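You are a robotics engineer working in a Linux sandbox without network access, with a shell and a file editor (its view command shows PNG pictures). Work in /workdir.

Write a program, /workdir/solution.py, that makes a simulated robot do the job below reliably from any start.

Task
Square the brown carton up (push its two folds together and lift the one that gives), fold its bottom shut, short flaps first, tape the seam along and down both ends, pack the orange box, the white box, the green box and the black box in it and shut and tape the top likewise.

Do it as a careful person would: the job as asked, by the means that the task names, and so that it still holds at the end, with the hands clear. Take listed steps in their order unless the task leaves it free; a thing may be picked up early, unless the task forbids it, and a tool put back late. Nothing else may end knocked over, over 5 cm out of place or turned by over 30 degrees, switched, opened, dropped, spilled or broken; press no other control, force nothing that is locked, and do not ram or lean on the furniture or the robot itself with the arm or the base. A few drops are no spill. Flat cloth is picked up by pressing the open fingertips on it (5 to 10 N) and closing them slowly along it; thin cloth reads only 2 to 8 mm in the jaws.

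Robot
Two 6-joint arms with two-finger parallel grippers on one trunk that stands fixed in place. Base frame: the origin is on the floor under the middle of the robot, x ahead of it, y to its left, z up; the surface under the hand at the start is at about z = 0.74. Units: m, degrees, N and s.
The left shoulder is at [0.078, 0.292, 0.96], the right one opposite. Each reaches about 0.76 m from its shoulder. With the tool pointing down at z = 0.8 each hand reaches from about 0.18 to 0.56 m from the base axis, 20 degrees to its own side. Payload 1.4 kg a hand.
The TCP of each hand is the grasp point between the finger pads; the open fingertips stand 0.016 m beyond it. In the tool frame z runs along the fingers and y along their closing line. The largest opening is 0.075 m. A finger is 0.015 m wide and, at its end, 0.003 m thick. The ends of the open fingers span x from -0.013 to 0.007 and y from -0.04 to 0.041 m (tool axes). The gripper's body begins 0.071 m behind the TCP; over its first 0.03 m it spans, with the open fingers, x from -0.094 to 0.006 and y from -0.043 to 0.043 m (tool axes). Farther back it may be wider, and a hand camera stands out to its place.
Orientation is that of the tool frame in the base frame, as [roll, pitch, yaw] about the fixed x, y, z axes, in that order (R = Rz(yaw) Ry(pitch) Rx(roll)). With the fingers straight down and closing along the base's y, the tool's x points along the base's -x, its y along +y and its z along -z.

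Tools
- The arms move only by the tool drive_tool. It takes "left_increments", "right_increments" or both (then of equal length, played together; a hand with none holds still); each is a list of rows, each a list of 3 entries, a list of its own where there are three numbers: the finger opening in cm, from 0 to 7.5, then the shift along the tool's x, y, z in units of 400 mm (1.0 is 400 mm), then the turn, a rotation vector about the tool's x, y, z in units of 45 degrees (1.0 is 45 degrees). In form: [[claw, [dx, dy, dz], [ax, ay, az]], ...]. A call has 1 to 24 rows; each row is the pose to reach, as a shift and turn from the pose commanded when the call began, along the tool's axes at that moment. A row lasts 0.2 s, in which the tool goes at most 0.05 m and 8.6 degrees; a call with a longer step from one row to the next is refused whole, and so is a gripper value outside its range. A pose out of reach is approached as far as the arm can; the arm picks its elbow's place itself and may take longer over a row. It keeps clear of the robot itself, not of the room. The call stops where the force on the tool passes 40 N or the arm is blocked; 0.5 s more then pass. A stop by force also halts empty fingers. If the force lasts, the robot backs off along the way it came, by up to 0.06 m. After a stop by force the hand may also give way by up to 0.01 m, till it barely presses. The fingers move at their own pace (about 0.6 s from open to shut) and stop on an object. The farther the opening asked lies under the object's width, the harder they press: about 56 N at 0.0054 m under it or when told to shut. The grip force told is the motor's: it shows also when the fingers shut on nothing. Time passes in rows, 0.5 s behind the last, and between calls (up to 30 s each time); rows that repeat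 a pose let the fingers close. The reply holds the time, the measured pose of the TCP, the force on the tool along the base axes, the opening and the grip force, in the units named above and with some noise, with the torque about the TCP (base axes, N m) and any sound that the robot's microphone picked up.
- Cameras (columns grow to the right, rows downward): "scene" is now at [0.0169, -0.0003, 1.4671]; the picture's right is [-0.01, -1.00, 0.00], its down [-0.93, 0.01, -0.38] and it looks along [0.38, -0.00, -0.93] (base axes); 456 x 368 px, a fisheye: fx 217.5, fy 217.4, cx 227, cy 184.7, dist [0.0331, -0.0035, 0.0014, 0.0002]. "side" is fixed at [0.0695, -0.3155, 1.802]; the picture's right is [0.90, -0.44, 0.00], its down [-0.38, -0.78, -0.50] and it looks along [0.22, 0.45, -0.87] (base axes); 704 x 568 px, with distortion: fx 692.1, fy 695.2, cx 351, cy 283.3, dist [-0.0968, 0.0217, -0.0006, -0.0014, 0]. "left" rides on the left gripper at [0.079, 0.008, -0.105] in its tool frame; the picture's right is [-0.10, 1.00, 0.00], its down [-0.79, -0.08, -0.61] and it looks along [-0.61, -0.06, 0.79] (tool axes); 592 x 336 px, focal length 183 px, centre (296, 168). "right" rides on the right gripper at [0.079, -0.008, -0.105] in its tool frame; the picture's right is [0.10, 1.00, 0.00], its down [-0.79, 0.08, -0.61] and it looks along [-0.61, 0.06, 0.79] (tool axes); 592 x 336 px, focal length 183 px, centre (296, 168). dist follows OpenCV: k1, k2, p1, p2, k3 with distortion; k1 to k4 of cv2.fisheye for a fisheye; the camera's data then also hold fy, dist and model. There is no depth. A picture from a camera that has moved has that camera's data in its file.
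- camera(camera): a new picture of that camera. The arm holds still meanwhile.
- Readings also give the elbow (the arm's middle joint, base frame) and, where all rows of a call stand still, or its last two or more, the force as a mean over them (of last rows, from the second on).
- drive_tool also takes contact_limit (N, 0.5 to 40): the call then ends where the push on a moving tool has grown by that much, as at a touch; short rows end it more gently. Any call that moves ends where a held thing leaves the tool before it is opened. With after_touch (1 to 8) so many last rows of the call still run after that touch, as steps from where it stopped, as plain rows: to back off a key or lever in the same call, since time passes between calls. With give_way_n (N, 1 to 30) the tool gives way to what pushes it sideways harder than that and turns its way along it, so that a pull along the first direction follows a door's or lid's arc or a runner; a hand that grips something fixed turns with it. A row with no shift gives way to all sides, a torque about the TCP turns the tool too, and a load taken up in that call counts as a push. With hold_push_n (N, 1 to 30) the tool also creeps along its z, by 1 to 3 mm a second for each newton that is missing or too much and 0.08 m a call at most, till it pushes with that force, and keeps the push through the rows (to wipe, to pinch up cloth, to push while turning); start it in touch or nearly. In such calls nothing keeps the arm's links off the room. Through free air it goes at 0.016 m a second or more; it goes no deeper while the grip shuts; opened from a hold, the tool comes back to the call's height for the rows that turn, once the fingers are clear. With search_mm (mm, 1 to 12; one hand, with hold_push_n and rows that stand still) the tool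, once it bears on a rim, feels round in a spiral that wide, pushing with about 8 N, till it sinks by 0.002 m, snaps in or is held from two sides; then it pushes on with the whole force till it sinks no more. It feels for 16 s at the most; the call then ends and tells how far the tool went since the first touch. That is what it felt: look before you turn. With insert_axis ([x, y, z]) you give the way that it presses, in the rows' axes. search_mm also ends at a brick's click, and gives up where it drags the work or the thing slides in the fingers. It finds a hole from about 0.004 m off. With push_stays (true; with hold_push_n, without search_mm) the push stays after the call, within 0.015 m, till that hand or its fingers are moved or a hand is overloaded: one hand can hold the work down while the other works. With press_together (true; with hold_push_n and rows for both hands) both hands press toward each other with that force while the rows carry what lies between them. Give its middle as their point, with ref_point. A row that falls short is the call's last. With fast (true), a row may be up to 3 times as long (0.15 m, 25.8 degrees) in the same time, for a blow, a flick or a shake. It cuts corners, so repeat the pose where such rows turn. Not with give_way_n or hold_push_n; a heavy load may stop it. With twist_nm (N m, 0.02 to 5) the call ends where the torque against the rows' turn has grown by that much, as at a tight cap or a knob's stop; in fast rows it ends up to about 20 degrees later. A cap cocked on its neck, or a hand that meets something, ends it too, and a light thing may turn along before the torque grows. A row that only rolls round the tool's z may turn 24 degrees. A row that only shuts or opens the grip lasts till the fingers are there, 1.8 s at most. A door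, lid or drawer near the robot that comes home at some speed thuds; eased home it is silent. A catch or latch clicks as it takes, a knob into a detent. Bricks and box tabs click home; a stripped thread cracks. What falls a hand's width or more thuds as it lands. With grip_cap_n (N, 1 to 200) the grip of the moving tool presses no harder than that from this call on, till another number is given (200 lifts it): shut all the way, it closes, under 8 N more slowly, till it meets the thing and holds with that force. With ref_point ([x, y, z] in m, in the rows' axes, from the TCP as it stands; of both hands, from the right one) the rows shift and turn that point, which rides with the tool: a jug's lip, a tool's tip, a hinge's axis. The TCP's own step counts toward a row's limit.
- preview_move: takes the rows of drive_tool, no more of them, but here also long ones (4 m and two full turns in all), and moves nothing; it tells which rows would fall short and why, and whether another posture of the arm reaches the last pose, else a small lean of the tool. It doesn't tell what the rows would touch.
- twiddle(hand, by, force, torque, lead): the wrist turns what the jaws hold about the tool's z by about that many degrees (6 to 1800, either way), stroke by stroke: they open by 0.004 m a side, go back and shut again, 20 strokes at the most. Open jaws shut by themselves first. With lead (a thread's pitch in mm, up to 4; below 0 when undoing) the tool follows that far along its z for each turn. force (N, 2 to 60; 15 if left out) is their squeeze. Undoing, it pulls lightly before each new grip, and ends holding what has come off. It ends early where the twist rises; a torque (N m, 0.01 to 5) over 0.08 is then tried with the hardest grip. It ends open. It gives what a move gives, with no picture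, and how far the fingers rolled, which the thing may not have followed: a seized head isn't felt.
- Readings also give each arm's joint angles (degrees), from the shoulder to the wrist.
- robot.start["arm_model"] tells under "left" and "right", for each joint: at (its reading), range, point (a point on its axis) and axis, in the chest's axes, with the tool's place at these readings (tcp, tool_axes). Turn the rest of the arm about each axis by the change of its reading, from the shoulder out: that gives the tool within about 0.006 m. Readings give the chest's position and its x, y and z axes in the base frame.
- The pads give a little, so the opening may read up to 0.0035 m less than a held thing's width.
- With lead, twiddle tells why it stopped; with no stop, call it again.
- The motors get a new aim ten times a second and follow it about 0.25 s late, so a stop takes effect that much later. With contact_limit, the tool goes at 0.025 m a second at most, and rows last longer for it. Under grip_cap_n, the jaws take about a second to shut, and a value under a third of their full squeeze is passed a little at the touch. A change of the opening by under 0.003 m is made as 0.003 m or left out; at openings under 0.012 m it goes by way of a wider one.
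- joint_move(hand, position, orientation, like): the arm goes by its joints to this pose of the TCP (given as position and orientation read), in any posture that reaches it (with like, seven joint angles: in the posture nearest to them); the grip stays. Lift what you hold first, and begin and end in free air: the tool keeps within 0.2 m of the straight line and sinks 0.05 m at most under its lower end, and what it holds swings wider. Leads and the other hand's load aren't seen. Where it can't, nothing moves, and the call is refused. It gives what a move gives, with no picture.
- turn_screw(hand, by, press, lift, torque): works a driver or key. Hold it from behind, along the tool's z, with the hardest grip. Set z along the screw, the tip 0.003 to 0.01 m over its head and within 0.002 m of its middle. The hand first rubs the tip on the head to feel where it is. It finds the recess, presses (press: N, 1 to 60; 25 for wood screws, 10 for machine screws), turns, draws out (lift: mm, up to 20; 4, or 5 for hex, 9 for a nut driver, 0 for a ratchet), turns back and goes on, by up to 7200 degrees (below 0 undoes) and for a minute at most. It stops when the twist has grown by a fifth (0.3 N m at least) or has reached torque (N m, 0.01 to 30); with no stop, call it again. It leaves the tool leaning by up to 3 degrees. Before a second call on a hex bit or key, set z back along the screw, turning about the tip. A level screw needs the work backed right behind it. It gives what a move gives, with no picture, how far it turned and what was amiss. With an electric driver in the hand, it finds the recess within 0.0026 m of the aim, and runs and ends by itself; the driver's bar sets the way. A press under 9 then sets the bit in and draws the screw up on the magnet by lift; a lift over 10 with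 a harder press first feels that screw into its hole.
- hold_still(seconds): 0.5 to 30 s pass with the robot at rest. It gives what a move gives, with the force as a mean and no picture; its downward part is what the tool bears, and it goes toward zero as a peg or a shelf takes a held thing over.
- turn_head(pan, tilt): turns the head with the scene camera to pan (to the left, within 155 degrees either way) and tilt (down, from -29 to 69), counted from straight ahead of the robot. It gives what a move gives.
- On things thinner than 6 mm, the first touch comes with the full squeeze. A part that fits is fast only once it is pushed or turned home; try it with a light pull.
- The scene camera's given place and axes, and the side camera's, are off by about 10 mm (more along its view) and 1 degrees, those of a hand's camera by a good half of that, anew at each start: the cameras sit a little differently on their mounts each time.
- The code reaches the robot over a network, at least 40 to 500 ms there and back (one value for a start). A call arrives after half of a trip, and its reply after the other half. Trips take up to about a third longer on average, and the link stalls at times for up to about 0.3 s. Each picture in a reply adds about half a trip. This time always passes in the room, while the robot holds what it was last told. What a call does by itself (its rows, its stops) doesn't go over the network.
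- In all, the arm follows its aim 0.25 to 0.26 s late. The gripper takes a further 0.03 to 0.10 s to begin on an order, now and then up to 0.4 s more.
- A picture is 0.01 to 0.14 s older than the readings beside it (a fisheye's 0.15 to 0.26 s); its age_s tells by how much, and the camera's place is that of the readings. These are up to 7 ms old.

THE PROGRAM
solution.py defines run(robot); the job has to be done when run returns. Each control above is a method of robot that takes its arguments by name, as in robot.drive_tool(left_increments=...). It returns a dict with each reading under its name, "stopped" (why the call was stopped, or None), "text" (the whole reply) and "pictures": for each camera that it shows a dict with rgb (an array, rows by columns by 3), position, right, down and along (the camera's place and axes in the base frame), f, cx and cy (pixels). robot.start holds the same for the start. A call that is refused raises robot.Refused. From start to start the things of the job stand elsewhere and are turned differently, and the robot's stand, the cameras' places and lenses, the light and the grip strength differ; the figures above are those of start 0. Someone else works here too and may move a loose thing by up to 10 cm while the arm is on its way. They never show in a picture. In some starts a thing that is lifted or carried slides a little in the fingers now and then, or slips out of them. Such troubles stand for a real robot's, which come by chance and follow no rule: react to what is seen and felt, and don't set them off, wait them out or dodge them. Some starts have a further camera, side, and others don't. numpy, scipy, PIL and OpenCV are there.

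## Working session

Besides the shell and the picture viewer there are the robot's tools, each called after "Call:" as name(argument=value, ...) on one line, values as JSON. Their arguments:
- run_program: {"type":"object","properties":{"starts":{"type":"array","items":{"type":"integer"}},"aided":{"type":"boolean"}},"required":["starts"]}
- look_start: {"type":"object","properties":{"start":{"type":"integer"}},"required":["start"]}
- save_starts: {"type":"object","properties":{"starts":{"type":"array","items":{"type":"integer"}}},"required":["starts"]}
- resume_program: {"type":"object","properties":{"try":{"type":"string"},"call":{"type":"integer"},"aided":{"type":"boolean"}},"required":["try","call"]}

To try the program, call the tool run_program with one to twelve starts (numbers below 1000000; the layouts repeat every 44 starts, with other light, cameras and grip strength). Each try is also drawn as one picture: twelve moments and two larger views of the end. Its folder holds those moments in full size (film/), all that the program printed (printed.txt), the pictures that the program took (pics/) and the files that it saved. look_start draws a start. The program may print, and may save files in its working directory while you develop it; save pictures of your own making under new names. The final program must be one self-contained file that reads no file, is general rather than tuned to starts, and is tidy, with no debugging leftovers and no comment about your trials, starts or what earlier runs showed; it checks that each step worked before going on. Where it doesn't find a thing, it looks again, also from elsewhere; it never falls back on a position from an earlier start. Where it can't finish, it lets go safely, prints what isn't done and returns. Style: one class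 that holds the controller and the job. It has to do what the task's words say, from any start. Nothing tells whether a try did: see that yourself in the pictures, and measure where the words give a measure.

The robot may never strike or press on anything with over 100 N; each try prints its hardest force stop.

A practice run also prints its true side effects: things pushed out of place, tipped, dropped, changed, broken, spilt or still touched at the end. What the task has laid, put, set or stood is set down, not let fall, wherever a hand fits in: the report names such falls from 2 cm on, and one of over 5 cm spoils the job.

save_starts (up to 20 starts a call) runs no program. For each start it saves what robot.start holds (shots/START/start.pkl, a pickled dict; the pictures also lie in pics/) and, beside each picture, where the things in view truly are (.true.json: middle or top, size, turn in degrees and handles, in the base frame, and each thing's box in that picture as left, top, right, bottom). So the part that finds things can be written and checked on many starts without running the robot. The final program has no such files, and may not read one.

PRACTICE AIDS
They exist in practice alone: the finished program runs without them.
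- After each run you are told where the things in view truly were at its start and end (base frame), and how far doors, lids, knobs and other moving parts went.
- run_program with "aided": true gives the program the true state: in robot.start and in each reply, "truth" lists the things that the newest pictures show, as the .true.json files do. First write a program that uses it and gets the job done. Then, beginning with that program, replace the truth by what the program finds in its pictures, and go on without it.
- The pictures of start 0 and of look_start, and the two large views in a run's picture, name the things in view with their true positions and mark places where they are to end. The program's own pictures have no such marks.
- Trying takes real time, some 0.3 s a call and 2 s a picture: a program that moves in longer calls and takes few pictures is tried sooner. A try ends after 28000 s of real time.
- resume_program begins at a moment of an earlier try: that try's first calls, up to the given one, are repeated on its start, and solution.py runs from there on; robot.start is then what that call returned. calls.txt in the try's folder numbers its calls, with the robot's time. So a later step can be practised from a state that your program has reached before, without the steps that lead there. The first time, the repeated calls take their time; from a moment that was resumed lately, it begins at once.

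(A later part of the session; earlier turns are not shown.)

```bash
cd /workdir; wc -l src/*.py dev/wrap.py; cat dev/mk2.sh; cat dev/brief.sh; cat dev/last.sh; cat src/a_geo.py
```

```text
  432 src/a_geo.py
  279 src/b_core.py
   81 src/c_calib.py
  277 src/d_makeup.py
  214 src/e_tape.py
  229 src/f_boxes.py
   50 src/g_job.py
    3 src/z_end.py
  102 dev/wrap.py
 1667 total
#!/bin/bash
# usage: mk2.sh [run call|mark] < body (defines main(b))
cd /workdir
python3 - "$@" > /tmp/res.py <<'P'
import sys,pickle,base64,glob
b=''
if len(sys.argv)>2:
    d=glob.glob(f'/workdir/runs/{int(sys.argv[1]):03d}_*')[0]; f=open(d+'/states.pkl','rb'); got=None
    try:
        while True:
            x=pickle.load(f)
            if str(x['n'])==sys.argv[2] or x['step']==sys.argv[2]: got=x
    except EOFError: pass
    assert got; b=base64.b64encode(pickle.dumps(got)).decode(); print('resume',d.split('/')[-1],'call',got['n'],file=sys.stderr)
print('RESUME_B64=%r'%b)
P
cat /tmp/res.py src/[a-y]_*.py dev/wrap.py - > solution.py
python3 -m py_compile solution.py
#!/bin/bash
# brief.sh run-prefix : only the unusual lines of the logs
for d in /workdir/runs/$1*; do echo "--- $(basename $d) $(tail -1 $d/calls.txt)"; grep -a -v '^   carton .* \(0\.[7-9]\|1\.0\)[0-9]* *\({.*\)\?$\|MARK\|^   pick.*True\|^   confirm\|^   gunfit\|^   tape\|^   cover 1.00\|^   in carton\|^#[0-9]* \(long\|short\)' $d/log.txt | cut -c1-${2:-230}; done
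#!/bin/bash
cd /workdir/runs; cd $(ls -d [0-8]* | tail -1); pwd; cut -c1-${1:-260} log.txt; tail -5 printed.txt; ls pics | grep png | grep -v ^000 | tail -${2:-12} | tr '\n' ' '; tail -1 calls.txt
"""Makes up a flat carton, tapes its bottom, packs four boxes and shuts and tapes its top.

Lengths are in metres and angles in degrees. A pose is a pair (position, rotation matrix) in the
base frame. A solid is the array of corners of a convex body.
"""
import contextlib
import functools
import itertools

import cv2
import numpy as np
from scipy.ndimage import gaussian_filter1d
from scipy.spatial.transform import Rotation

LEFT, RIGHT = HANDS = ('left', 'right')
SIDE = {LEFT: 1, RIGHT: -1}
X, Y, Z = np.eye(3)
DOWN = np.diag([-1.0, 1.0, -1.0])
TABLE = 0.74

# The arms: joint ranges, link lengths, and how far each joint yields (degrees per N m).
RANGES = np.array([[-148, 173], [-88, 118], [2, 175], [-88, 88], [2, 178], [-118, 118]], float)
SHOULDER, UPPER_ARM, WRIST = 0.02, 0.264, 0.0741
FOREARM = np.array([-0.06, 0, 0.245])
TOOL = np.array([0.044, 0, 0.1663])
YIELD = np.array([0.17, 0.17, 0.17, 5.05, 5.05, 5.05])
FLEX = 0.00025
TIP = np.array([-0.002, 0, 0.016])
OPEN = 7.5

# The carton's inside, the half heights of its walls, its flaps and its card; the boxes.
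LENGTH, WIDTH, FLAP, CARD = 0.19, 0.13, 0.065, 0.004
HALF_FLAT = (LENGTH + WIDTH) / 2
HINGES = (0.0465, 0.042, 0.0465, 0.042)
ALL_UP, SHORT_IN, CREASED, SHUT = (0, 0, 0, 0), (0, 95, 0, 95), (52, 95, 52, 95), (90, 95, 90, 95)
FLAT = np.array([0.223, 0.328, 0.01])
BOX = np.array([0.072, 0.048, 0.034])
BOXES = ('orange', 'white', 'green', 'black')
TOTE = np.array([0.19, 0.19, 0.042])

# The tape gun's frame has x from the handle to the nose and z up as it lies; it is drawn along toward -y.
ROLLER, ROLLER_RADIUS = np.array([0.1415, -0.0505, 0.003]), 0.012
ROLLER_WAY = (LENGTH / 2 + CARD + ROLLER_RADIUS, HINGES[0] + CARD / 2 + ROLLER_RADIUS)
GUN = np.array([0.307, 0.125, 0.058])
GUN_MIDDLE, GUN_WEIGHT = np.array([0.03, 0, 0]), 4.5

# For each colour: the range of log(r/g), of log(g/b) and of the brightest channel, and the mix of
# channels that sets it off best from the bench.
MAT = np.array([93, 145, 184])
COLOURS = {
    'mat': ((-0.7, -0.28), (-0.45, -0.08), (110, 255), None),
    'brown': ((0.06, 0.36), (0.13, 0.55), (45, 255), (1, 0, -1)),
    'orange': ((0.36, 1.0), (0.15, 1.6), (60, 255), (1, 0, -1)),
    'green': ((-2.5, -0.25), (0.1, 1.2), (30, 255), (0, 1, -1)),
    'white': ((-0.12, 0.1), (-0.1, 0.1), (190, 255), (1, 0, 0)),
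    'black': ((-0.2, 0.1), (-0.2, 0.1), (0, 100), (0, 0, -1)),
    'grey': ((-0.1, 0.04), (-0.08, 0.05), (115, 200), None),
    'blue': ((-2.0, -0.3), (-2.5, -0.7), (70, 255), None),
    'red': ((0.6, 3.0), (-0.3, 0.25), (70, 255), (1, -0.5, -0.5)),
}


class Failure(RuntimeError):
    """A step of the job that could not be done."""


class Stopped(Failure):
    """A move that the robot ended early."""


def vec(*values):
    return np.array(values, float)


def unit(v):
    return v / np.linalg.norm(v)


def rot(axis, degrees):
    x, y, z = axis
    cross = np.array([[0, -z, y], [z, 0, -x], [-y, x, 0]])
    angle = np.radians(degrees)
    return np.eye(3) + np.sin(angle) * cross + (1 - np.cos(angle)) * cross @ cross


def turned(rotation_vector):
    return Rotation.from_rotvec(rotation_vector, degrees=True).as_matrix()


def turn_between(start, end):
    """The rotation vector from one orientation to another, in the axes of the first."""
    return Rotation.from_matrix(start.T @ end).as_rotvec(degrees=True)


def bearing(v):
    return np.degrees(np.arctan2(v[1], v[0]))


def wrap(angle, period):
    return (angle + period / 2) % period - period / 2


def facing(hand, lean=0, tilt=0, yaw=0, roll=0):
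    """Fingers down, rolled, leant with the tips inward, tilted with the tips ahead, then yawed."""
    side = SIDE[hand]
    return rot(Z, yaw) @ rot(Y, -tilt) @ rot(X, -side * lean) @ rot(Z, side * roll) @ DOWN


def tip_at(point, axes):
    """The pose that has the fingertips at a point."""
    return point - axes @ TIP, axes


def tip_on(point, axes):
    """The same for shut fingers, but with their lowest corner at the point's height."""
    return tip_at(point + (0.0075 * abs(axes[2, 0]) + 0.003 * abs(axes[2, 1])) * Z, axes)


def arm_base(hand):
    return vec(0.06, 0.3 * SIDE[hand], 0.96)


def links(hand, q):
    """The shoulder, elbow, two wrist points and TCP at some joint angles, and the tool's axes."""
    side = SIDE[hand]
    steps = ((rot(Z, -side * q[0]), SHOULDER * X), (rot(Y, q[1]), UPPER_ARM * Z), (rot(Y, q[2]), FOREARM),
             (rot(Y, q[3]), WRIST * Z), (rot(X, side * (90 - q[4])) @ rot(Z, -side * q[5]), TOOL))
    points, axes = [arm_base(hand)], np.eye(3)
    for joint, link in steps:
        axes = axes @ joint
        points.append(points[-1] + axes @ link)
    return points[1:], axes


def forward(hand, q):
    points, axes = links(hand, q)
    return points[-1], axes


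def inverse(hand, position, axes):
    """The joint angles for a pose, and the reach (in mm) that the arm has left there."""
    side = SIDE[hand]
    wrist = position - axes @ TOOL - arm_base(hand)
    heading = bearing(wrist)
    local = rot(Z, -heading) @ axes
    pitch = (np.arctan2(local[0, 2], local[2, 2]) + 0.4 * np.pi) % (2 * np.pi) - 0.4 * np.pi
    out = np.hypot(*wrist[:2]) - SHOULDER - WRIST * np.sin(pitch)
    up = wrist[2] - WRIST * np.cos(pitch)
    forearm, span = np.linalg.norm(FOREARM), np.hypot(out, up)
    bend = np.arccos(np.clip((span ** 2 - UPPER_ARM ** 2 - forearm ** 2) / (2 * UPPER_ARM * forearm), -1, 1))
    shoulder = np.arctan2(out, up) - np.arctan2(forearm * np.sin(bend), UPPER_ARM + forearm * np.cos(bend))
    elbow = bend + np.arctan2(-FOREARM[0], FOREARM[2])
    q = np.degrees([0, shoulder, elbow, pitch - shoulder - elbow,
                    np.pi / 2 + side * np.arcsin(np.clip(local[1, 2], -1, 1)),
                    -side * np.arctan2(local[1, 0], local[1, 1])])
    q[0] = -side * heading
    return q, (UPPER_ARM + forearm - span) * 1000


def arm_with_errors(hand, q, errors):
    """The tool's pose on an arm whose joints' zeros (six errors), place (three) and plumb (two) are off."""
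    position, axes = forward(hand, q + errors[:6])
    plumb = rot(X, errors[9]) @ rot(Y, errors[10])
    return arm_base(hand) + plumb @ (position - arm_base(hand)) + errors[6:9], plumb @ axes


def block(low, high):
    return np.array(list(itertools.product(*zip(low, high))), float)


def placed(solid, position, axes):
    return solid @ axes.T + position


def hand_solids(opening):
    """Fingers, body, wrist and camera in the tool frame, at an opening in metres."""
    finger = vec((0.006, 0, 0.016), (-0.009, 0, 0.016), (0.006, 0.003, 0.016), (-0.009, 0.003, 0.016),
                 (0.006, 0, -0.065), (0.006, 0.024, -0.055), (-0.094, 0, -0.047), (-0.094, 0, -0.065),
                 (-0.094, 0.012, -0.055), (-0.05, 0.036, -0.06), (-0.02, 0.036, -0.06)) + opening / 2 * Y
    return [finger, finger * (1, -1, 1), block((-0.094, -0.05, -0.09), (0.006, 0.05, -0.064)),
            block((-0.078, -0.034, -0.2), (-0.01, 0.034, -0.09)), block((0.06, -0.025, -0.127), (0.098, 0.025, -0.089))]


@functools.lru_cache
def hand_points(opening):
    """Points all over the hand, in the tool frame."""
    return np.array([a + (b - a) * share for solid in hand_solids(opening)
                     for a, b in itertools.combinations(solid, 2) for share in np.linspace(0, 1, 7)])


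def clearance(pose, opening, obstacles):
    """How near a hand comes to the table or to obstacles, each a cuboid's (x, y, yaw, underside) and size."""
    points = placed(hand_points(opening), *pose[:2])
    gaps = [np.abs((points - (x, y, base + size[2] / 2)) @ rot(Z, yaw)) - size / 2 for (x, y, yaw, base), size in obstacles]
    return min([points[:, 2].min() - TABLE] + [gap.max(1).min() for gap in gaps])


def carton_solids(centre, axes, fold=90, upper=ALL_UP, lower=ALL_UP):
    """The carton's four walls, each followed by its flaps toward +z and -z, folded in by the given angles.

    In the carton's frame x runs along the long walls and z along the tube. The walls face -y, +x, +y and -x.
    """
    across = rot(Z, fold) @ X
    corner = -(LENGTH * X + WIDTH * across) / 2
    solids = []
    for i, along in enumerate((X, across, -X, -across)):
        span, out = (LENGTH, WIDTH)[i % 2], np.cross(along, Z)
        wall = block((-CARD / 2, 0, -HINGES[i]), (span + CARD / 2, CARD, HINGES[i]))
        flap = block((CARD / 2, -CARD / 2, 0), (span - CARD / 2, CARD / 2, FLAP + i % 2 * CARD / 2))
        solids.append(placed(wall, corner, np.c_[along, out, Z]))
        for end, angle in ((1, upper[i]), (-1, lower[i])):
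            flap_axes = rot(along, -end * angle) @ np.c_[along, out, end * Z]
            solids.append(placed(flap, corner + out * CARD / 2 + end * HINGES[i] * Z, flap_axes))
        corner = corner + span * along
    return [placed(solid, centre, axes) for solid in solids]


def lying(x, y, yaw, fold=2):
    """The solids of the carton on its side, with its bottom toward the robot; flat unless a fold is given."""
    centre = vec(x, y, TABLE + CARD + WIDTH / 2 * np.sin(np.radians(fold)))
    return carton_solids(centre, rot(Z, yaw) @ np.c_[-Y, Z, -X], fold)


def on_flaps(x, y, yaw, upper=ALL_UP):
    """The solids of the carton standing on its open flaps."""
    return carton_solids(vec(x, y, TABLE + HINGES[0] + FLAP), rot(Z, yaw), 90, upper)


def upright(x, y, yaw, upper=ALL_UP):
    """The solids of the carton standing on its shut bottom."""
    return carton_solids(vec(x, y, TABLE + HINGES[0] + CARD / 4), rot(Z, yaw), 90, upper, SHUT)


def box_solids(x, y, yaw, base=TABLE, size=BOX):
    """A box's top face and the whole box."""
    return [placed(block(size * (-0.5, -0.5, low), size * (0.5, 0.5, 1)), vec(x, y, base), rot(Z, yaw)) for low in (1, 0)]


def gun_solids(position, axes):
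    """The red parts of the tape gun: its handle and the hub of its roll."""
    hub = np.array([vec(0.035, 0.008, 0.025) + rot(Z, angle) @ (0.0365 * X) for angle in range(0, 360, 24)])
    return [placed(solid, position, axes) for solid in (block((-0.152, -0.027, -0.015), (-0.024, -0.007, 0.014)), hub)]


def gun_lying(x, y, yaw):
    return gun_solids(vec(x, y, TABLE + GUN[2] / 2), rot(Z, yaw))


def project(view, points):
    """Where points of the base frame lie in a picture."""
    local = (points - view['position']) @ view['axes']
    if view.get('model') == 'fisheye':
        radius = np.hypot(local[..., 0], local[..., 1]) + 1e-9
        angle = np.arctan2(radius, local[..., 2])
        scale = angle * np.polyval([*view['dist'][::-1], 1], angle ** 2) / radius
    else:
        scale = 1 / np.maximum(local[..., 2], 0.004)
    return local[..., :2] * scale[..., None] * (view['f'], view.get('fy', view['f'])) + (view['cx'], view['cy'])


def sample(image, pixels):
    pixels = pixels.astype(np.float32)
    return cv2.remap(image, pixels[..., 0], pixels[..., 1], cv2.INTER_LINEAR)


def is_colour(rgb, colour):
    logs = np.log(rgb + (40.0 if colour == 'black' else 3.0))
    values = (logs[..., 0] - logs[..., 1], logs[..., 1] - logs[..., 2], rgb.max(-1))
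    return np.all([(low <= value) & (value <= high) for value, (low, high) in zip(values, COLOURS[colour])], axis=0)


def balanced(rgb):
    """A picture with its exposure and colour cast taken out by the look of the bench mat, if that is in it."""
    mat = rgb[is_colour(rgb, 'mat')]
    gain = MAT / np.median(mat, axis=0) if len(mat) > 1500 else 1
    return np.where(rgb.min(-1, keepdims=True) > 236, 255, np.minimum(rgb * gain, 255)).astype(np.float32)


def shadow(view, solids):
    """The mask of the pixels that solids cover."""
    mask = np.zeros(view['rgb'].shape[:2], np.uint8)
    for solid in solids:
        if ((solid - view['position']) @ view['axes'][:, 2]).max() > 0.01:
            hull = cv2.convexHull(np.rint(project(view, solid) * 16).astype(np.int32))
            cv2.fillConvexPoly(mask, hull, 255, shift=4)
    return mask


def outline(view, solids, spacing=4):
    """Points on the unhidden silhouette of solids, as weights on their corners, and the outward normals."""
    corners = np.concatenate(solids)
    weights, tangents, first = [], [], 0
    for solid in solids:
        pixels = project(view, solid).astype(np.float32)
        hull = cv2.convexHull(pixels, returnPoints=False).ravel()
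        for i, j in zip(hull, np.roll(hull, -1)):
            count = int(min(np.linalg.norm(pixels[j] - pixels[i]) / spacing, 40))
            for share in (np.arange(count) + 1) / (count + 1):
                weights.append(np.zeros(len(corners)))
                weights[-1][[first + i, first + j]] = 1 - share, share
                tangents.append(solid[j] - solid[i])
        first += len(solid)
    weights, tangents = np.reshape(weights, (-1, len(corners))), np.reshape(tangents, (-1, 3))
    pixels = project(view, weights @ corners)
    normals = (project(view, weights @ corners + 0.01 * tangents) - pixels)[:, ::-1] * (1, -1)
    normals /= np.linalg.norm(normals, axis=1, keepdims=True)
    if not len(pixels):
        return weights, normals
    probes = pixels[:, None] + normals[:, None] * vec(-3, 2, 4)[:, None]
    keep = (sample(shadow(view, solids), probes)[:, 1:] < 128).all(1) & sample(view['clear'], probes).all(1)
    return weights[keep], normals[keep]


def find_edges(view, pixels, normals, colour, reach):
    """How far along each normal a region of some colour ends; NaN where it doesn't within reach."""
    steps = np.arange(-reach - 4, reach + 4.1, 0.5)
    probes = pixels[:, None] + normals[:, None] * steps[:, None]
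    strips = sample(view['rgb'], probes)
    fall = -gaussian_filter1d(strips @ COLOURS[colour][3], 1.6, axis=1, order=1)
    inside = is_colour(strips, colour)
    clear = sample(view['clear'], probes) > 0
    ends = (np.roll(inside, 4, 1) | np.roll(inside, 7, 1)) & ~np.roll(inside, -7, 1) & np.roll(clear, -4, 1)
    peaks = (fall >= np.roll(fall, 1, 1)) & (fall >= np.roll(fall, -1, 1)) & (fall > 2.5) & (np.abs(steps) <= reach)
    score = fall * (ends & peaks) / (1 + (steps / reach) ** 2)
    rows, best = np.arange(len(pixels)), score.argmax(1)
    before, at, after = (fall[rows, best + k] for k in (-1, 0, 1))
    offsets = steps[best] + 0.25 * (after - before) / np.maximum(2 * at - before - after, 1e-6)
    return np.where(score[rows, best] > 0, offsets, np.nan)


def fit_outline(build, start, spread, colour, reaches, extra=lambda x: ()):
    """Fits the parameters of build(x) -> (solids, views) so that the silhouettes lie on the pictures' edges.

    Spread is how far each parameter may be off its start; extra(x) gives further, weighted residuals.
    Returns the parameters and, for each view, its number of silhouette points and of those on an edge.
    """
    start, spread = np.asarray(start, float), np.asarray(spread, float)
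    change = np.zeros(len(start))
    for reach in reaches:
        solids, views = build(start + change * spread)
        marks, counts = [], []
        for view in views:
            weights, normals = outline(view, solids)
            pixels = project(view, weights @ np.concatenate(solids))
            offsets = find_edges(view, pixels, normals, colour, reach) if len(pixels) else np.zeros(0)
            found = ~np.isnan(offsets)
            marks.append((weights[found], normals[found], (pixels + normals * offsets[:, None])[found]))
            counts.append((len(offsets), np.sum(np.abs(offsets[found]) < 1.2)))

        def misses(change):
            x = start + change * spread
            solids, views = build(x)
            corners = np.concatenate(solids)
            return np.concatenate([np.sum((project(view, weights @ corners) - edges) * normals, axis=1)
                                   for view, (weights, normals, edges) in zip(views, marks)] + [extra(x)])

        miss = misses(change)
        slopes = np.array([(misses(change + 0.01 * e) - miss) / 0.01 for e in np.eye(len(start))]).T
        step, edge_count = np.zeros(len(start)), sum(len(mark[0]) for mark in marks)
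        for tolerance in np.geomspace(reach, max(0.5, reach / 8), 5):
            trust = 0.5 / (1 + ((miss + slopes @ step) / tolerance) ** 2)
            trust[edge_count:] = 1
            step = -np.linalg.solve(slopes.T * trust @ slopes + np.eye(len(start)), slopes.T * trust @ miss + change)
        change += step
    return start + change * spread, np.array(counts)


def level_grid(x, y, height, half, cell):
    steps = np.arange(-half, half + 1) * cell
    return np.dstack([*np.meshgrid(x + steps, y + steps, indexing='ij'), np.full((len(steps),) * 2, height)])


def search(view, shape, colour, guess, reach, yaws, cell=0.003, core=slice(None)):
    """The (x, y, yaw) near a guess at which the solids shape(x, y, yaw) best match a colour, and a score up to 1.

    The core solids should have the colour, and nothing should have it just outside all the solids.
    """
    corners = np.concatenate(shape(*guess[:2], 0))
    half, play = int(np.linalg.norm(np.ptp(corners, axis=0)) / 1.5 / cell) + 8, int(reach / cell)
    places = level_grid(*guess[:2], np.concatenate(shape(*guess[:2], 0)[core])[:, 2].mean(), half + play, cell)
    pixels = project(view, places)
    votes = np.where(is_colour(sample(view['rgb'], pixels), colour), 1, -1) * (sample(view['clear'], pixels) > 0)
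    found = []
    for yaw in yaws:
        solids = shape(*guess[:2], yaw)
        inside, whole = (sample(shadow(view, part), pixels[play:-play, play:-play]) // 128
                         for part in (solids[core], solids))
        rim = cv2.dilate(whole, np.ones((7, 7))) - whole
        pattern = inside / max(inside.sum(), 1) - rim / max(rim.sum(), 1)
        scores = cv2.matchTemplate(votes.astype(np.float32), pattern.astype(np.float32) / 2, cv2.TM_CCORR)
        row, column = np.unravel_index(scores.argmax(), scores.shape)
        found.append((scores.max(), *places[row + half, column + half, :2], yaw))
    score, *pose = max(found)
    return vec(*pose), score


def locate(view, shape, colour, guess, reach, turn, core=slice(None)):
    """A coarse search within some reach and turn of a guess, and then a fine one."""
    guess = search(view, shape, colour, guess, reach, guess[2] + np.arange(-turn, turn + 1, 10), 0.004, core)[0]
    return search(view, shape, colour, guess, 0.015, guess[2] + np.arange(-14, 15, 2), 0.0015, core)


def fit_box(view, colour, guess, reach, turn):
    """The (x, y, yaw) of a box within some reach and turn of a guess, and a score.

    The print is filtered out first. The white box stands out by its top only, and the black one is
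    also tried in a brightened picture, which parts it from its shadow.
    """
    shape, core = functools.partial(box_solids, base=guess[3]), slice(1 if colour == 'white' else 2)
    plain = cv2.morphologyEx(view['rgb'], cv2.MORPH_CLOSE if colour == 'white' else cv2.MORPH_OPEN,
                             np.ones((7, 7) if view['camera'] in HANDS else (3, 3)))
    views = [dict(view, rgb=plain * gain) for gain in ((1, 1.25, 1.5) if colour == 'black' else (1,))]
    rough, score, view = max(((*locate(view, shape, colour, guess, reach, turn, core), view) for view in views),
                             key=lambda found: found[1])
    return fit_outline(lambda x: (shape(*x)[core], [view]), rough, (0.01, 0.01, 20), colour, (3, 2, 2, 1.5))[0], score


def fit_carton(view, shape, guess, reach, turn):
    """The (x, y, yaw) near a guess of the carton whose solids are shape(x, y, yaw), and a score up to 1."""
    rough, cover = search(view, shape, 'brown', guess, reach, guess[2] + np.arange(-turn, turn + 1, 3))
    place, [(points, matched)] = fit_outline(lambda x: (shape(*x), [view]), rough, (0.02, 0.02, 5), 'brown', (6, 3, 2))
    return place, matched / max(points, 20) * (cover > 0.5)


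def tape_cover(view, carton, spots):
    """The share of some (x, z) in the seam's plane at which the carton is more orange than to either side."""
    points = np.array([[(x, y, z) for y in (-0.044, -0.01, 0.01, 0.044)] for x, z in spots])
    rgb = sample(cv2.blur(view['rgb'], (3, 3)), project(view, placed(points, *carton)))
    tint = np.log((rgb[..., 0] + 3) / (rgb[..., 2] + 3))
    return np.mean(tint[:, 1:3].min(1) > np.maximum(tint[:, ::3].max(1), 0.3) + 0.13)
```

```bash
cd /workdir; cat src/b_core.py src/c_calib.py
```

```text
class CartonPacker:
    """The controller and the job."""

    HEAD_TILT = 65
    PARKED = vec(-65, -10, 105, 70, 90, 0)
    REST_POSTURE = vec(0, 20, 100, 60, 90, 0)
    FINGER_ENDS = vec((0.004, -0.04, 0.015), (0.004, 0.04, 0.015))

    def __init__(self, robot):
        self.robot = robot
        self.reading = robot.start
        self.arm_errors = {hand: np.zeros(11) for hand in HANDS}
        self.mount_errors = {camera: np.zeros(6) for camera in (*HANDS, 'scene')}
        self.command = {hand: self.read_pose(hand) for hand in HANDS}
        self.aim = dict(self.command)
        self.claw = {hand: OPEN for hand in HANDS}
        self.burden = {hand: None for hand in HANDS}
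        self.heard = ''
        self.boxes, self.row, self.fixtures = {}, [], []
        self.flat = self.spot = self.solids = self.floor = None
        self.gun_place, self.steer = None, 0

    # ---- Readings and motion. Poses are true ones: the arms' errors are taken out on the way. ----

    def read_pose(self, hand):
        return (np.array(self.reading[hand + '_position'], float),
                Rotation.from_euler('xyz', self.reading[hand + '_orientation'], degrees=True).as_matrix())

    def read_joints(self, hand):
        return inverse(hand, *self.read_pose(hand))[0]

    def true_pose(self, hand, q):
        return arm_with_errors(hand, q, self.arm_errors[hand])

    def pose(self, hand):
        return self.true_pose(hand, self.read_joints(hand))

    def tip(self, hand):
        position, axes = self.pose(hand)
        return position + axes @ TIP

    def force(self, hand):
        return np.array(self.reading.get(hand + '_mean force', self.reading[hand + '_contact_force']), float)

    def opening(self, hand):
        return self.reading[hand + '_grip_width']

    def joints_for(self, hand, pose):
        """The joint readings at a pose, and the margin to the end of the arm's reach (negative beyond it)."""
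        errors = self.arm_errors[hand]
        plumb = rot(X, errors[9]) @ rot(Y, errors[10])
        q, reach = inverse(hand, (pose[0] - errors[6:9] - arm_base(hand)) @ plumb + arm_base(hand), plumb.T @ pose[1])
        q = q - errors[:6]
        return q, min(reach, *(q - RANGES[:, 0]), *(RANGES[:, 1] - q))

    def margin(self, hand, pose):
        return self.joints_for(hand, pose)[1]

    def reaching(self, hand, pose_for, axes, margin=6, most=48):
        """The pose_for(axes) whose axes are tilted away from the arm's base as little as its reach allows."""
        pivot = np.cross(unit((pose_for(axes)[0] - arm_base(hand)) * (1, 1, 0)), Z)
        poses = []
        for tilt in range(0, most + 1, 2):
            poses.append(pose_for(rot(pivot, tilt) @ axes))
            if self.margin(hand, poses[-1]) >= margin:
                break
        return max(poses, key=lambda pose: self.margin(hand, pose))

    def yielding(self, hand, q, force, point):
        """How far the joints yield while the tool exerts a force at one of its points."""
        def place(q):
            return placed(point, *self.true_pose(hand, q))
        return YIELD * [(place(q + 0.01 * e) - place(q)) @ force / np.radians(0.01) for e in np.eye(6)]

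    def pushing(self, hand, pose, force, point=TIP):
        """The aim that leaves the soft arm at a pose while it exerts a force."""
        q = self.joints_for(hand, (pose[0] + FLEX * force, pose[1]))[0]
        return self.true_pose(hand, q + self.yielding(hand, q, force, point))

    def poke(self, hand, point, axes, force=0 * Z, place=tip_at):
        """The aim for shut fingers that press with their tips at a point."""
        return (*self.reaching(hand, lambda axes: self.pushing(hand, place(point, axes), force), axes), 0)

    def joint_aim(self, hand, pose):
        """The joint angles to command for a pose, with the sag under what the hand carries made up for."""
        q = self.joints_for(hand, pose)[0]
        return q if self.burden[hand] is None else q + self.yielding(hand, q, *self.burden[hand])

    def move(self, left=(), right=(), step=0.04, hold=0, **options):
        """Leads the hands together through poses, each with an optional finger opening in cm as third entry.

        A row covers at most step metres; hold repeats the last row.
        """
        ways = {hand: way if isinstance(way, list) else [way] for hand, way in zip(HANDS, (left, right)) if way}
        rows = {hand: [] for hand in ways}
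        for i in range(max(map(len, ways.values()))):
            goals = {hand: way[min(i, len(way) - 1)] for hand, way in ways.items()}
            turns = {hand: turn_between(self.aim[hand][1], goals[hand][1]) for hand in ways}
            count = int(max(max(np.linalg.norm(goals[hand][0] - self.aim[hand][0]) / step,
                                np.linalg.norm(turns[hand]) / 7.5) for hand in ways) - 1e-3) + 1
            for hand, (position, axes, *claw) in goals.items():
                start, start_axes = self.aim[hand]
                self.claw[hand] = claw[0] if claw else self.claw[hand]
                for share in np.arange(1, count + 1) / count:
                    pose = start + (position - start) * share, start_axes @ turned(turns[hand] * share)
                    rows[hand].append((self.joint_aim(hand, pose), self.claw[hand]))
                self.aim[hand] = position, axes
        self.play({hand: rows[hand] + rows[hand][-1:] * hold for hand in rows}, **options)

    def follow(self, stages, **options):
        """Moves through stages, each of which holds a pose for every hand that takes part."""
        self.move(**{hand: [stage[hand] for stage in stages] for hand in stages[0]}, **options)

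    def swing(self, left=None, right=None, hold=0):
        """Takes the hands through free air to poses, with the joints turning evenly and no dip on the way."""
        rows = {}
        for hand, goal in zip(HANDS, (left, right)):
            if goal:
                start, end = inverse(hand, *self.command[hand])[0], self.joint_aim(hand, goal)
                floor = min(self.underside(hand, start), self.underside(hand, end))
                self.aim[hand], self.claw[hand] = goal[:2], goal[2] if len(goal) > 2 else self.claw[hand]
                rows[hand] = []
                for share in [*(0.5 - 0.5 * np.cos(np.linspace(0, np.pi, 8)[1:]))] + [1] * hold:
                    q = start + (end - start) * share
                    while self.underside(hand, q) < floor - 0.003:
                        q[1] -= 0.5
                    rows[hand].append((q, self.claw[hand]))
        self.play(rows)

    def underside(self, hand, q):
        return placed(np.concatenate(hand_solids(0.075)), *self.true_pose(hand, q))[:, 2].min()

    def play(self, rows, **options):
        """Drives rows of (joint readings, finger opening), with rows put in between where a step is too long."""
        here = {hand: inverse(hand, *self.command[hand])[0] for hand in rows}
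        poses = {hand: [] for hand in rows}
        for row in zip(*rows.values()):
            goals = {hand: np.clip(q, RANGES[:, 0] + 1, RANGES[:, 1] - 1) for hand, (q, _) in zip(rows, row)}
            for count in itertools.count(1):
                parts = {hand: [forward(hand, q) for q in np.linspace(here[hand], goals[hand], count + 1)]
                         for hand in rows}
                if all(np.linalg.norm(b[0] - a[0]) < 0.048 and np.linalg.norm(turn_between(a[1], b[1])) < 8.4
                       for part in parts.values() for a, b in zip(part, part[1:])):
                    break
            for hand, (_, claw) in zip(rows, row):
                poses[hand] += [(*pose, claw) for pose in parts[hand][1:]]
            here = goals
        for first in range(0, max(map(len, poses.values())), 24):
            increments = {}
            for hand in rows:
                origin, axes = self.command[hand]
                increments[hand + '_increments'] = [
                    [float(claw), list((position - origin) @ axes / 0.4), list(turn_between(axes, goal) / 45)]
                    for position, goal, claw in poses[hand][first:first + 24]]
                self.command[hand] = poses[hand][first:first + 24][-1][:2]
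            self.reading = self.robot.drive_tool(**increments, **options)
            self.heard += str(self.reading.get('heard', ''))
            trouble = self.reading['stopped'] or next((key for key in self.reading if 'out of reach' in key), None)
            if trouble:
                self.command.update({hand: self.read_pose(hand) for hand in rows})
                self.aim.update({hand: self.pose(hand) for hand in rows})
                raise Stopped(trouble)

    def settle(self, left=None, right=None, tolerance=0.0012, tries=3):
        """Brings the hands to poses in free air, making up for what the joints' friction leaves short."""
        goals = {hand: goal for hand, goal in zip(HANDS, (left, right)) if goal}
        self.move(hold=1, **goals)
        for _ in range(tries):
            rows = {}
            for hand, goal in goals.items():
                if np.linalg.norm(self.pose(hand)[0] - goal[0]) > tolerance:
                    short = self.joints_for(hand, goal)[0] - self.read_joints(hand)
                    rows[hand] = [(inverse(hand, *self.command[hand])[0] + 0.8 * short, self.claw[hand])] * 2
            if rows:
                self.play(rows)

    def shifted(self, hand, offset, *claw):
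        return (self.aim[hand][0] + offset, self.aim[hand][1], *claw)

    def lower(self, hand, depth, force=4, step=0.003):
        """Lowers a hand step by step until something bears it; tells if that happened within a depth."""
        self.move(hold=2, **{hand: self.shifted(hand, -step * Z)})
        free = self.force(hand)[2]
        for _ in range(round(depth / step) - 1):
            self.move(hold=2, **{hand: self.shifted(hand, -step * Z)})
            if self.force(hand)[2] > free + force:
                return True
        return False

    def grip(self, hand, claw, rows=4, **options):
        self.move(**{hand: self.shifted(hand, 0 * Z, claw)}, hold=rows - 1, **options)

    def wait(self, seconds):
        self.reading = self.robot.hold_still(seconds=seconds)

    def park(self, *hands):
        """Swings hands out to the sides, where they hide nothing from the head."""
        self.swing(**{hand: self.true_pose(hand, self.PARKED) for hand in hands})

    def back_off(self, *hands):
        """Draws hands out of whatever they are at, and up."""
        for hand in hands:
            position, axes = self.pose(hand)
            position = position - 0.02 * axes[:, 2]
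            with contextlib.suppress(Stopped):
                self.move(**{hand: [(position, axes), (position + max(1 - position[2], 0.03) * Z, axes)]}, step=0.02)

    # ---- Pictures ----

    def robot_solids(self, camera):
        """The parts of the robot that can hide something from a camera."""
        solids = [block((0.1, y, 0.86), (0.16, y + 0.1, 0.9)) for y in np.arange(-0.4, 0.35, 0.1)]
        for hand in HANDS:
            parts = [placed(solid, *self.pose(hand)) for solid in hand_solids(self.opening(hand))]
            joints = [block(point - 0.038, point + 0.038) for point in links(hand, self.read_joints(hand))[0][:4]]
            solids += parts[:3] if hand == camera else parts + [np.r_[a, b] for a, b in zip(joints, joints[1:])]
        return solids

    def corrected(self, view, arm_errors, mount_errors):
        """A view with its camera moved from where it was reported to where the errors put it."""
        position, axes = view['reported']
        if view['camera'] in HANDS:
            read, read_axes = forward(view['camera'], view['joints'])
            true, true_axes = arm_with_errors(view['camera'], view['joints'], arm_errors)
            position, axes = true + true_axes @ read_axes.T @ (position - read), true_axes @ read_axes.T @ axes
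        return dict(view, position=position + axes @ mount_errors[:3], axes=axes @ turned(mount_errors[3:]))

    def look(self, camera):
        """A new picture, with its camera's true pose and the mask of what the robot doesn't hide."""
        view = dict(self.robot.camera(camera=camera)['pictures'][camera], camera=camera)
        axes = Rotation.from_matrix(np.c_[view['right'], view['down'], view['along']]).as_matrix()
        view.update(rgb=balanced(view['rgb']), reported=(np.array(view['position'], float), axes),
                    joints=self.read_joints(camera) if camera in HANDS else None)
        view = self.corrected(view, self.arm_errors.get(camera), self.mount_errors[camera])
        view['clear'] = 255 - cv2.dilate(shadow(view, self.robot_solids(camera)), np.ones((9, 9), np.uint8))
        return view

    def viewpoints(self):
        """Pictures of the bench from one place after another, for as long as more are asked for."""
        yield self.look('scene')
        for pan in (-20, 20):
            self.robot.turn_head(pan=pan, tilt=58)
            view = self.look('scene')
            self.robot.turn_head(pan=0, tilt=self.HEAD_TILT)
            yield view
        for hand in HANDS:
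            if all(burden is None for burden in self.burden.values()):
                self.swing(hold=2, **{hand: (vec(0.5, 0.12 * SIDE[hand], 1.08), facing(hand, 10, 40, -20 * SIDE[hand]), OPEN)})
                view = self.look(hand)
                self.park(hand)
                yield view

    def seek(self, name, find):
        """What find(view) makes of the first picture in which it finds its thing."""
        for view in self.viewpoints():
            if (found := find(view)) is not None:
                return found
        raise Failure(f'the {name} was not found')

    def seek_carton(self, name, shapes, guess, reach, turn):
        """Finds the carton in one of some shapes; tells its (x, y, yaw) and the number of the shape that fits best."""
        def find(view):
            fits = [(*fit_carton(view, shape, guess, reach, turn), i) for i, shape in enumerate(shapes)]
            place, score, best = max(fits, key=lambda fit: fit[1])
            return (place, best) if score > 0.55 else None
        place, best = self.seek(name, find)
        self.solids = shapes[best](*place)
        return place, best

    def confirm_carton(self):
        """Looks, with the hands about to touch it, whether the carton is still where it was found."""
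        view, centre = self.look('scene'), np.concatenate(self.solids).mean(0)

        def moved(x):
            return [placed(solid - centre, centre + (*x[:2], 0), rot(Z, x[2])) for solid in self.solids], [view]
        shift, [(points, matched)] = fit_outline(moved, np.zeros(3), (0.01, 0.01, 4), 'brown', (8, 4, 2))
        if matched < 0.4 * points or np.any(np.abs(shift) > (0.007, 0.007, 5)):
            raise Failure('the carton is not where it was')

    # ---- Calibration on the flat carton ----

    def find_flat(self):
        self.flat = self.seek_carton('flat carton', [lying], (0.38, 0.03, 0), 0.26, 60)[0]
        return self.flat

    def survey(self, hand, centre):
        """Pictures of a spot from one hand, in postures that differ in every joint."""
        views = []
        heading = bearing(centre - arm_base(hand))
        for lean, tilt, roll in ((30, 25, 40), (30, 25, -45), (10, 36, -60), (0, 14, 0), (-12, 25, -20),
                                 (0, 30, 70), (15, 38, 20)):
            axes = facing(hand, lean, tilt, heading, roll)
            position = centre + 0.02 * axes[:, 0]
            pose = position + axes[:, 2] * (0.94 - position[2]) / axes[2, 2], axes
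            near_trunk = any(corner[0] < 0.12 and abs(corner[1]) < 0.12
                             for solid in hand_solids(0.075) for corner in placed(solid, *pose))
            if self.joints_for(hand, pose)[1] > 2 and not near_trunk:
                self.swing(hold=3, **{hand: pose})
                views.append(self.look(hand))
        self.park(hand)
        return views

    def fingertips(self, view, mount_errors):
        """Where the ends of the open fingers should be in a picture from their hand."""
        ends = placed(self.FINGER_ENDS, *forward(view['camera'], view['joints']))
        return project(self.corrected(view, np.zeros(11), mount_errors), ends)

    def find_fingertips(self, views):
        """Where one hand's pictures show the ends of its open fingers, which are dark in all of them."""
        brightest = np.max([view['rgb'].max(-1) for view in views], axis=0)
        found = []
        for column, row in self.fingertips(views[0], np.zeros(6)):
            columns, rows = np.meshgrid(np.arange(-22, 22, 0.25) + column, np.arange(-20, 30, 0.25) + row)
            patch = sample(brightest, np.dstack([columns, rows]))
            dark = patch < (np.percentile(patch, 3) + np.percentile(patch, 65)) / 2
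            labels = cv2.connectedComponents(dark.astype(np.uint8))[1]
            finger = labels == np.bincount(labels[dark]).argmax()
            end = np.argsort(rows[finger], kind='stable')[:200]
            found.append((columns[finger][end].mean(), rows[finger][end].mean()))
        return np.array(found)

    def fit_errors(self, views, flat):
        """Finds the errors of both arms and all cameras from pictures of the flat carton."""
        own = {hand: [view for view in views if view['camera'] == hand] for hand in HANDS}
        tips = {hand: self.find_fingertips(own[hand]) for hand in HANDS}

        def unpack(x):
            arms, mounts = {}, {'scene': x[3:9]}
            for hand, part in zip(HANDS, np.split(x[9:], 2)):
                # An arm's errors are known to cancel, more or less, at the tool in its resting posture.
                arms[hand], mounts[hand] = part[:11].copy(), part[11:]
                arms[hand][6:9] += (forward(hand, self.REST_POSTURE)[0] + part[6:9]
                                    - arm_with_errors(hand, self.REST_POSTURE, part)[0])
            return arms, mounts

        def build(x):
            arms, mounts = unpack(x)
            return lying(*x[:3]), [self.corrected(v, arms.get(v['camera']), mounts[v['camera']]) for v in views]

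        def tip_misses(x):
            return np.ravel([self.fingertips(own[hand][0], unpack(x)[1][hand]) - tips[hand] for hand in HANDS]) / 0.6

        camera_spread = (0.004, 0.004, 0.008, 0.6, 0.6, 0.6)
        arm_spread = (0.6, 0.6, 0.6, 5, 1.5, 1.5, 0.005, 0.005, 0.005, 1, 1, *camera_spread)
        spread = (0.02, 0.02, 2, *np.multiply(camera_spread, 2), *arm_spread, *arm_spread)
        x, counts = fit_outline(build, np.r_[flat, np.zeros(40)], spread, 'brown', (30, 16, 8, 4, 2.5, 2), tip_misses)
        if counts[:, 1].sum() < 0.6 * counts[:, 0].sum():
            raise Failure('the pictures of the flat carton do not agree')
        self.arm_errors, self.mount_errors = unpack(x)

    def calibrate(self):
        """Works out the errors of the arms and cameras from pictures of the flat carton."""
        self.robot.turn_head(pan=0, tilt=self.HEAD_TILT)
        self.park(*HANDS)
        flat = self.find_flat()
        views = [view for hand in HANDS for view in self.survey(hand, vec(*flat[:2], TABLE))]
        if np.any(np.abs(self.find_flat() - flat) > (0.002, 0.002, 1)):
            raise Failure('the flat carton was moved')
        self.fit_errors([self.look('scene')] + views, flat)
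```

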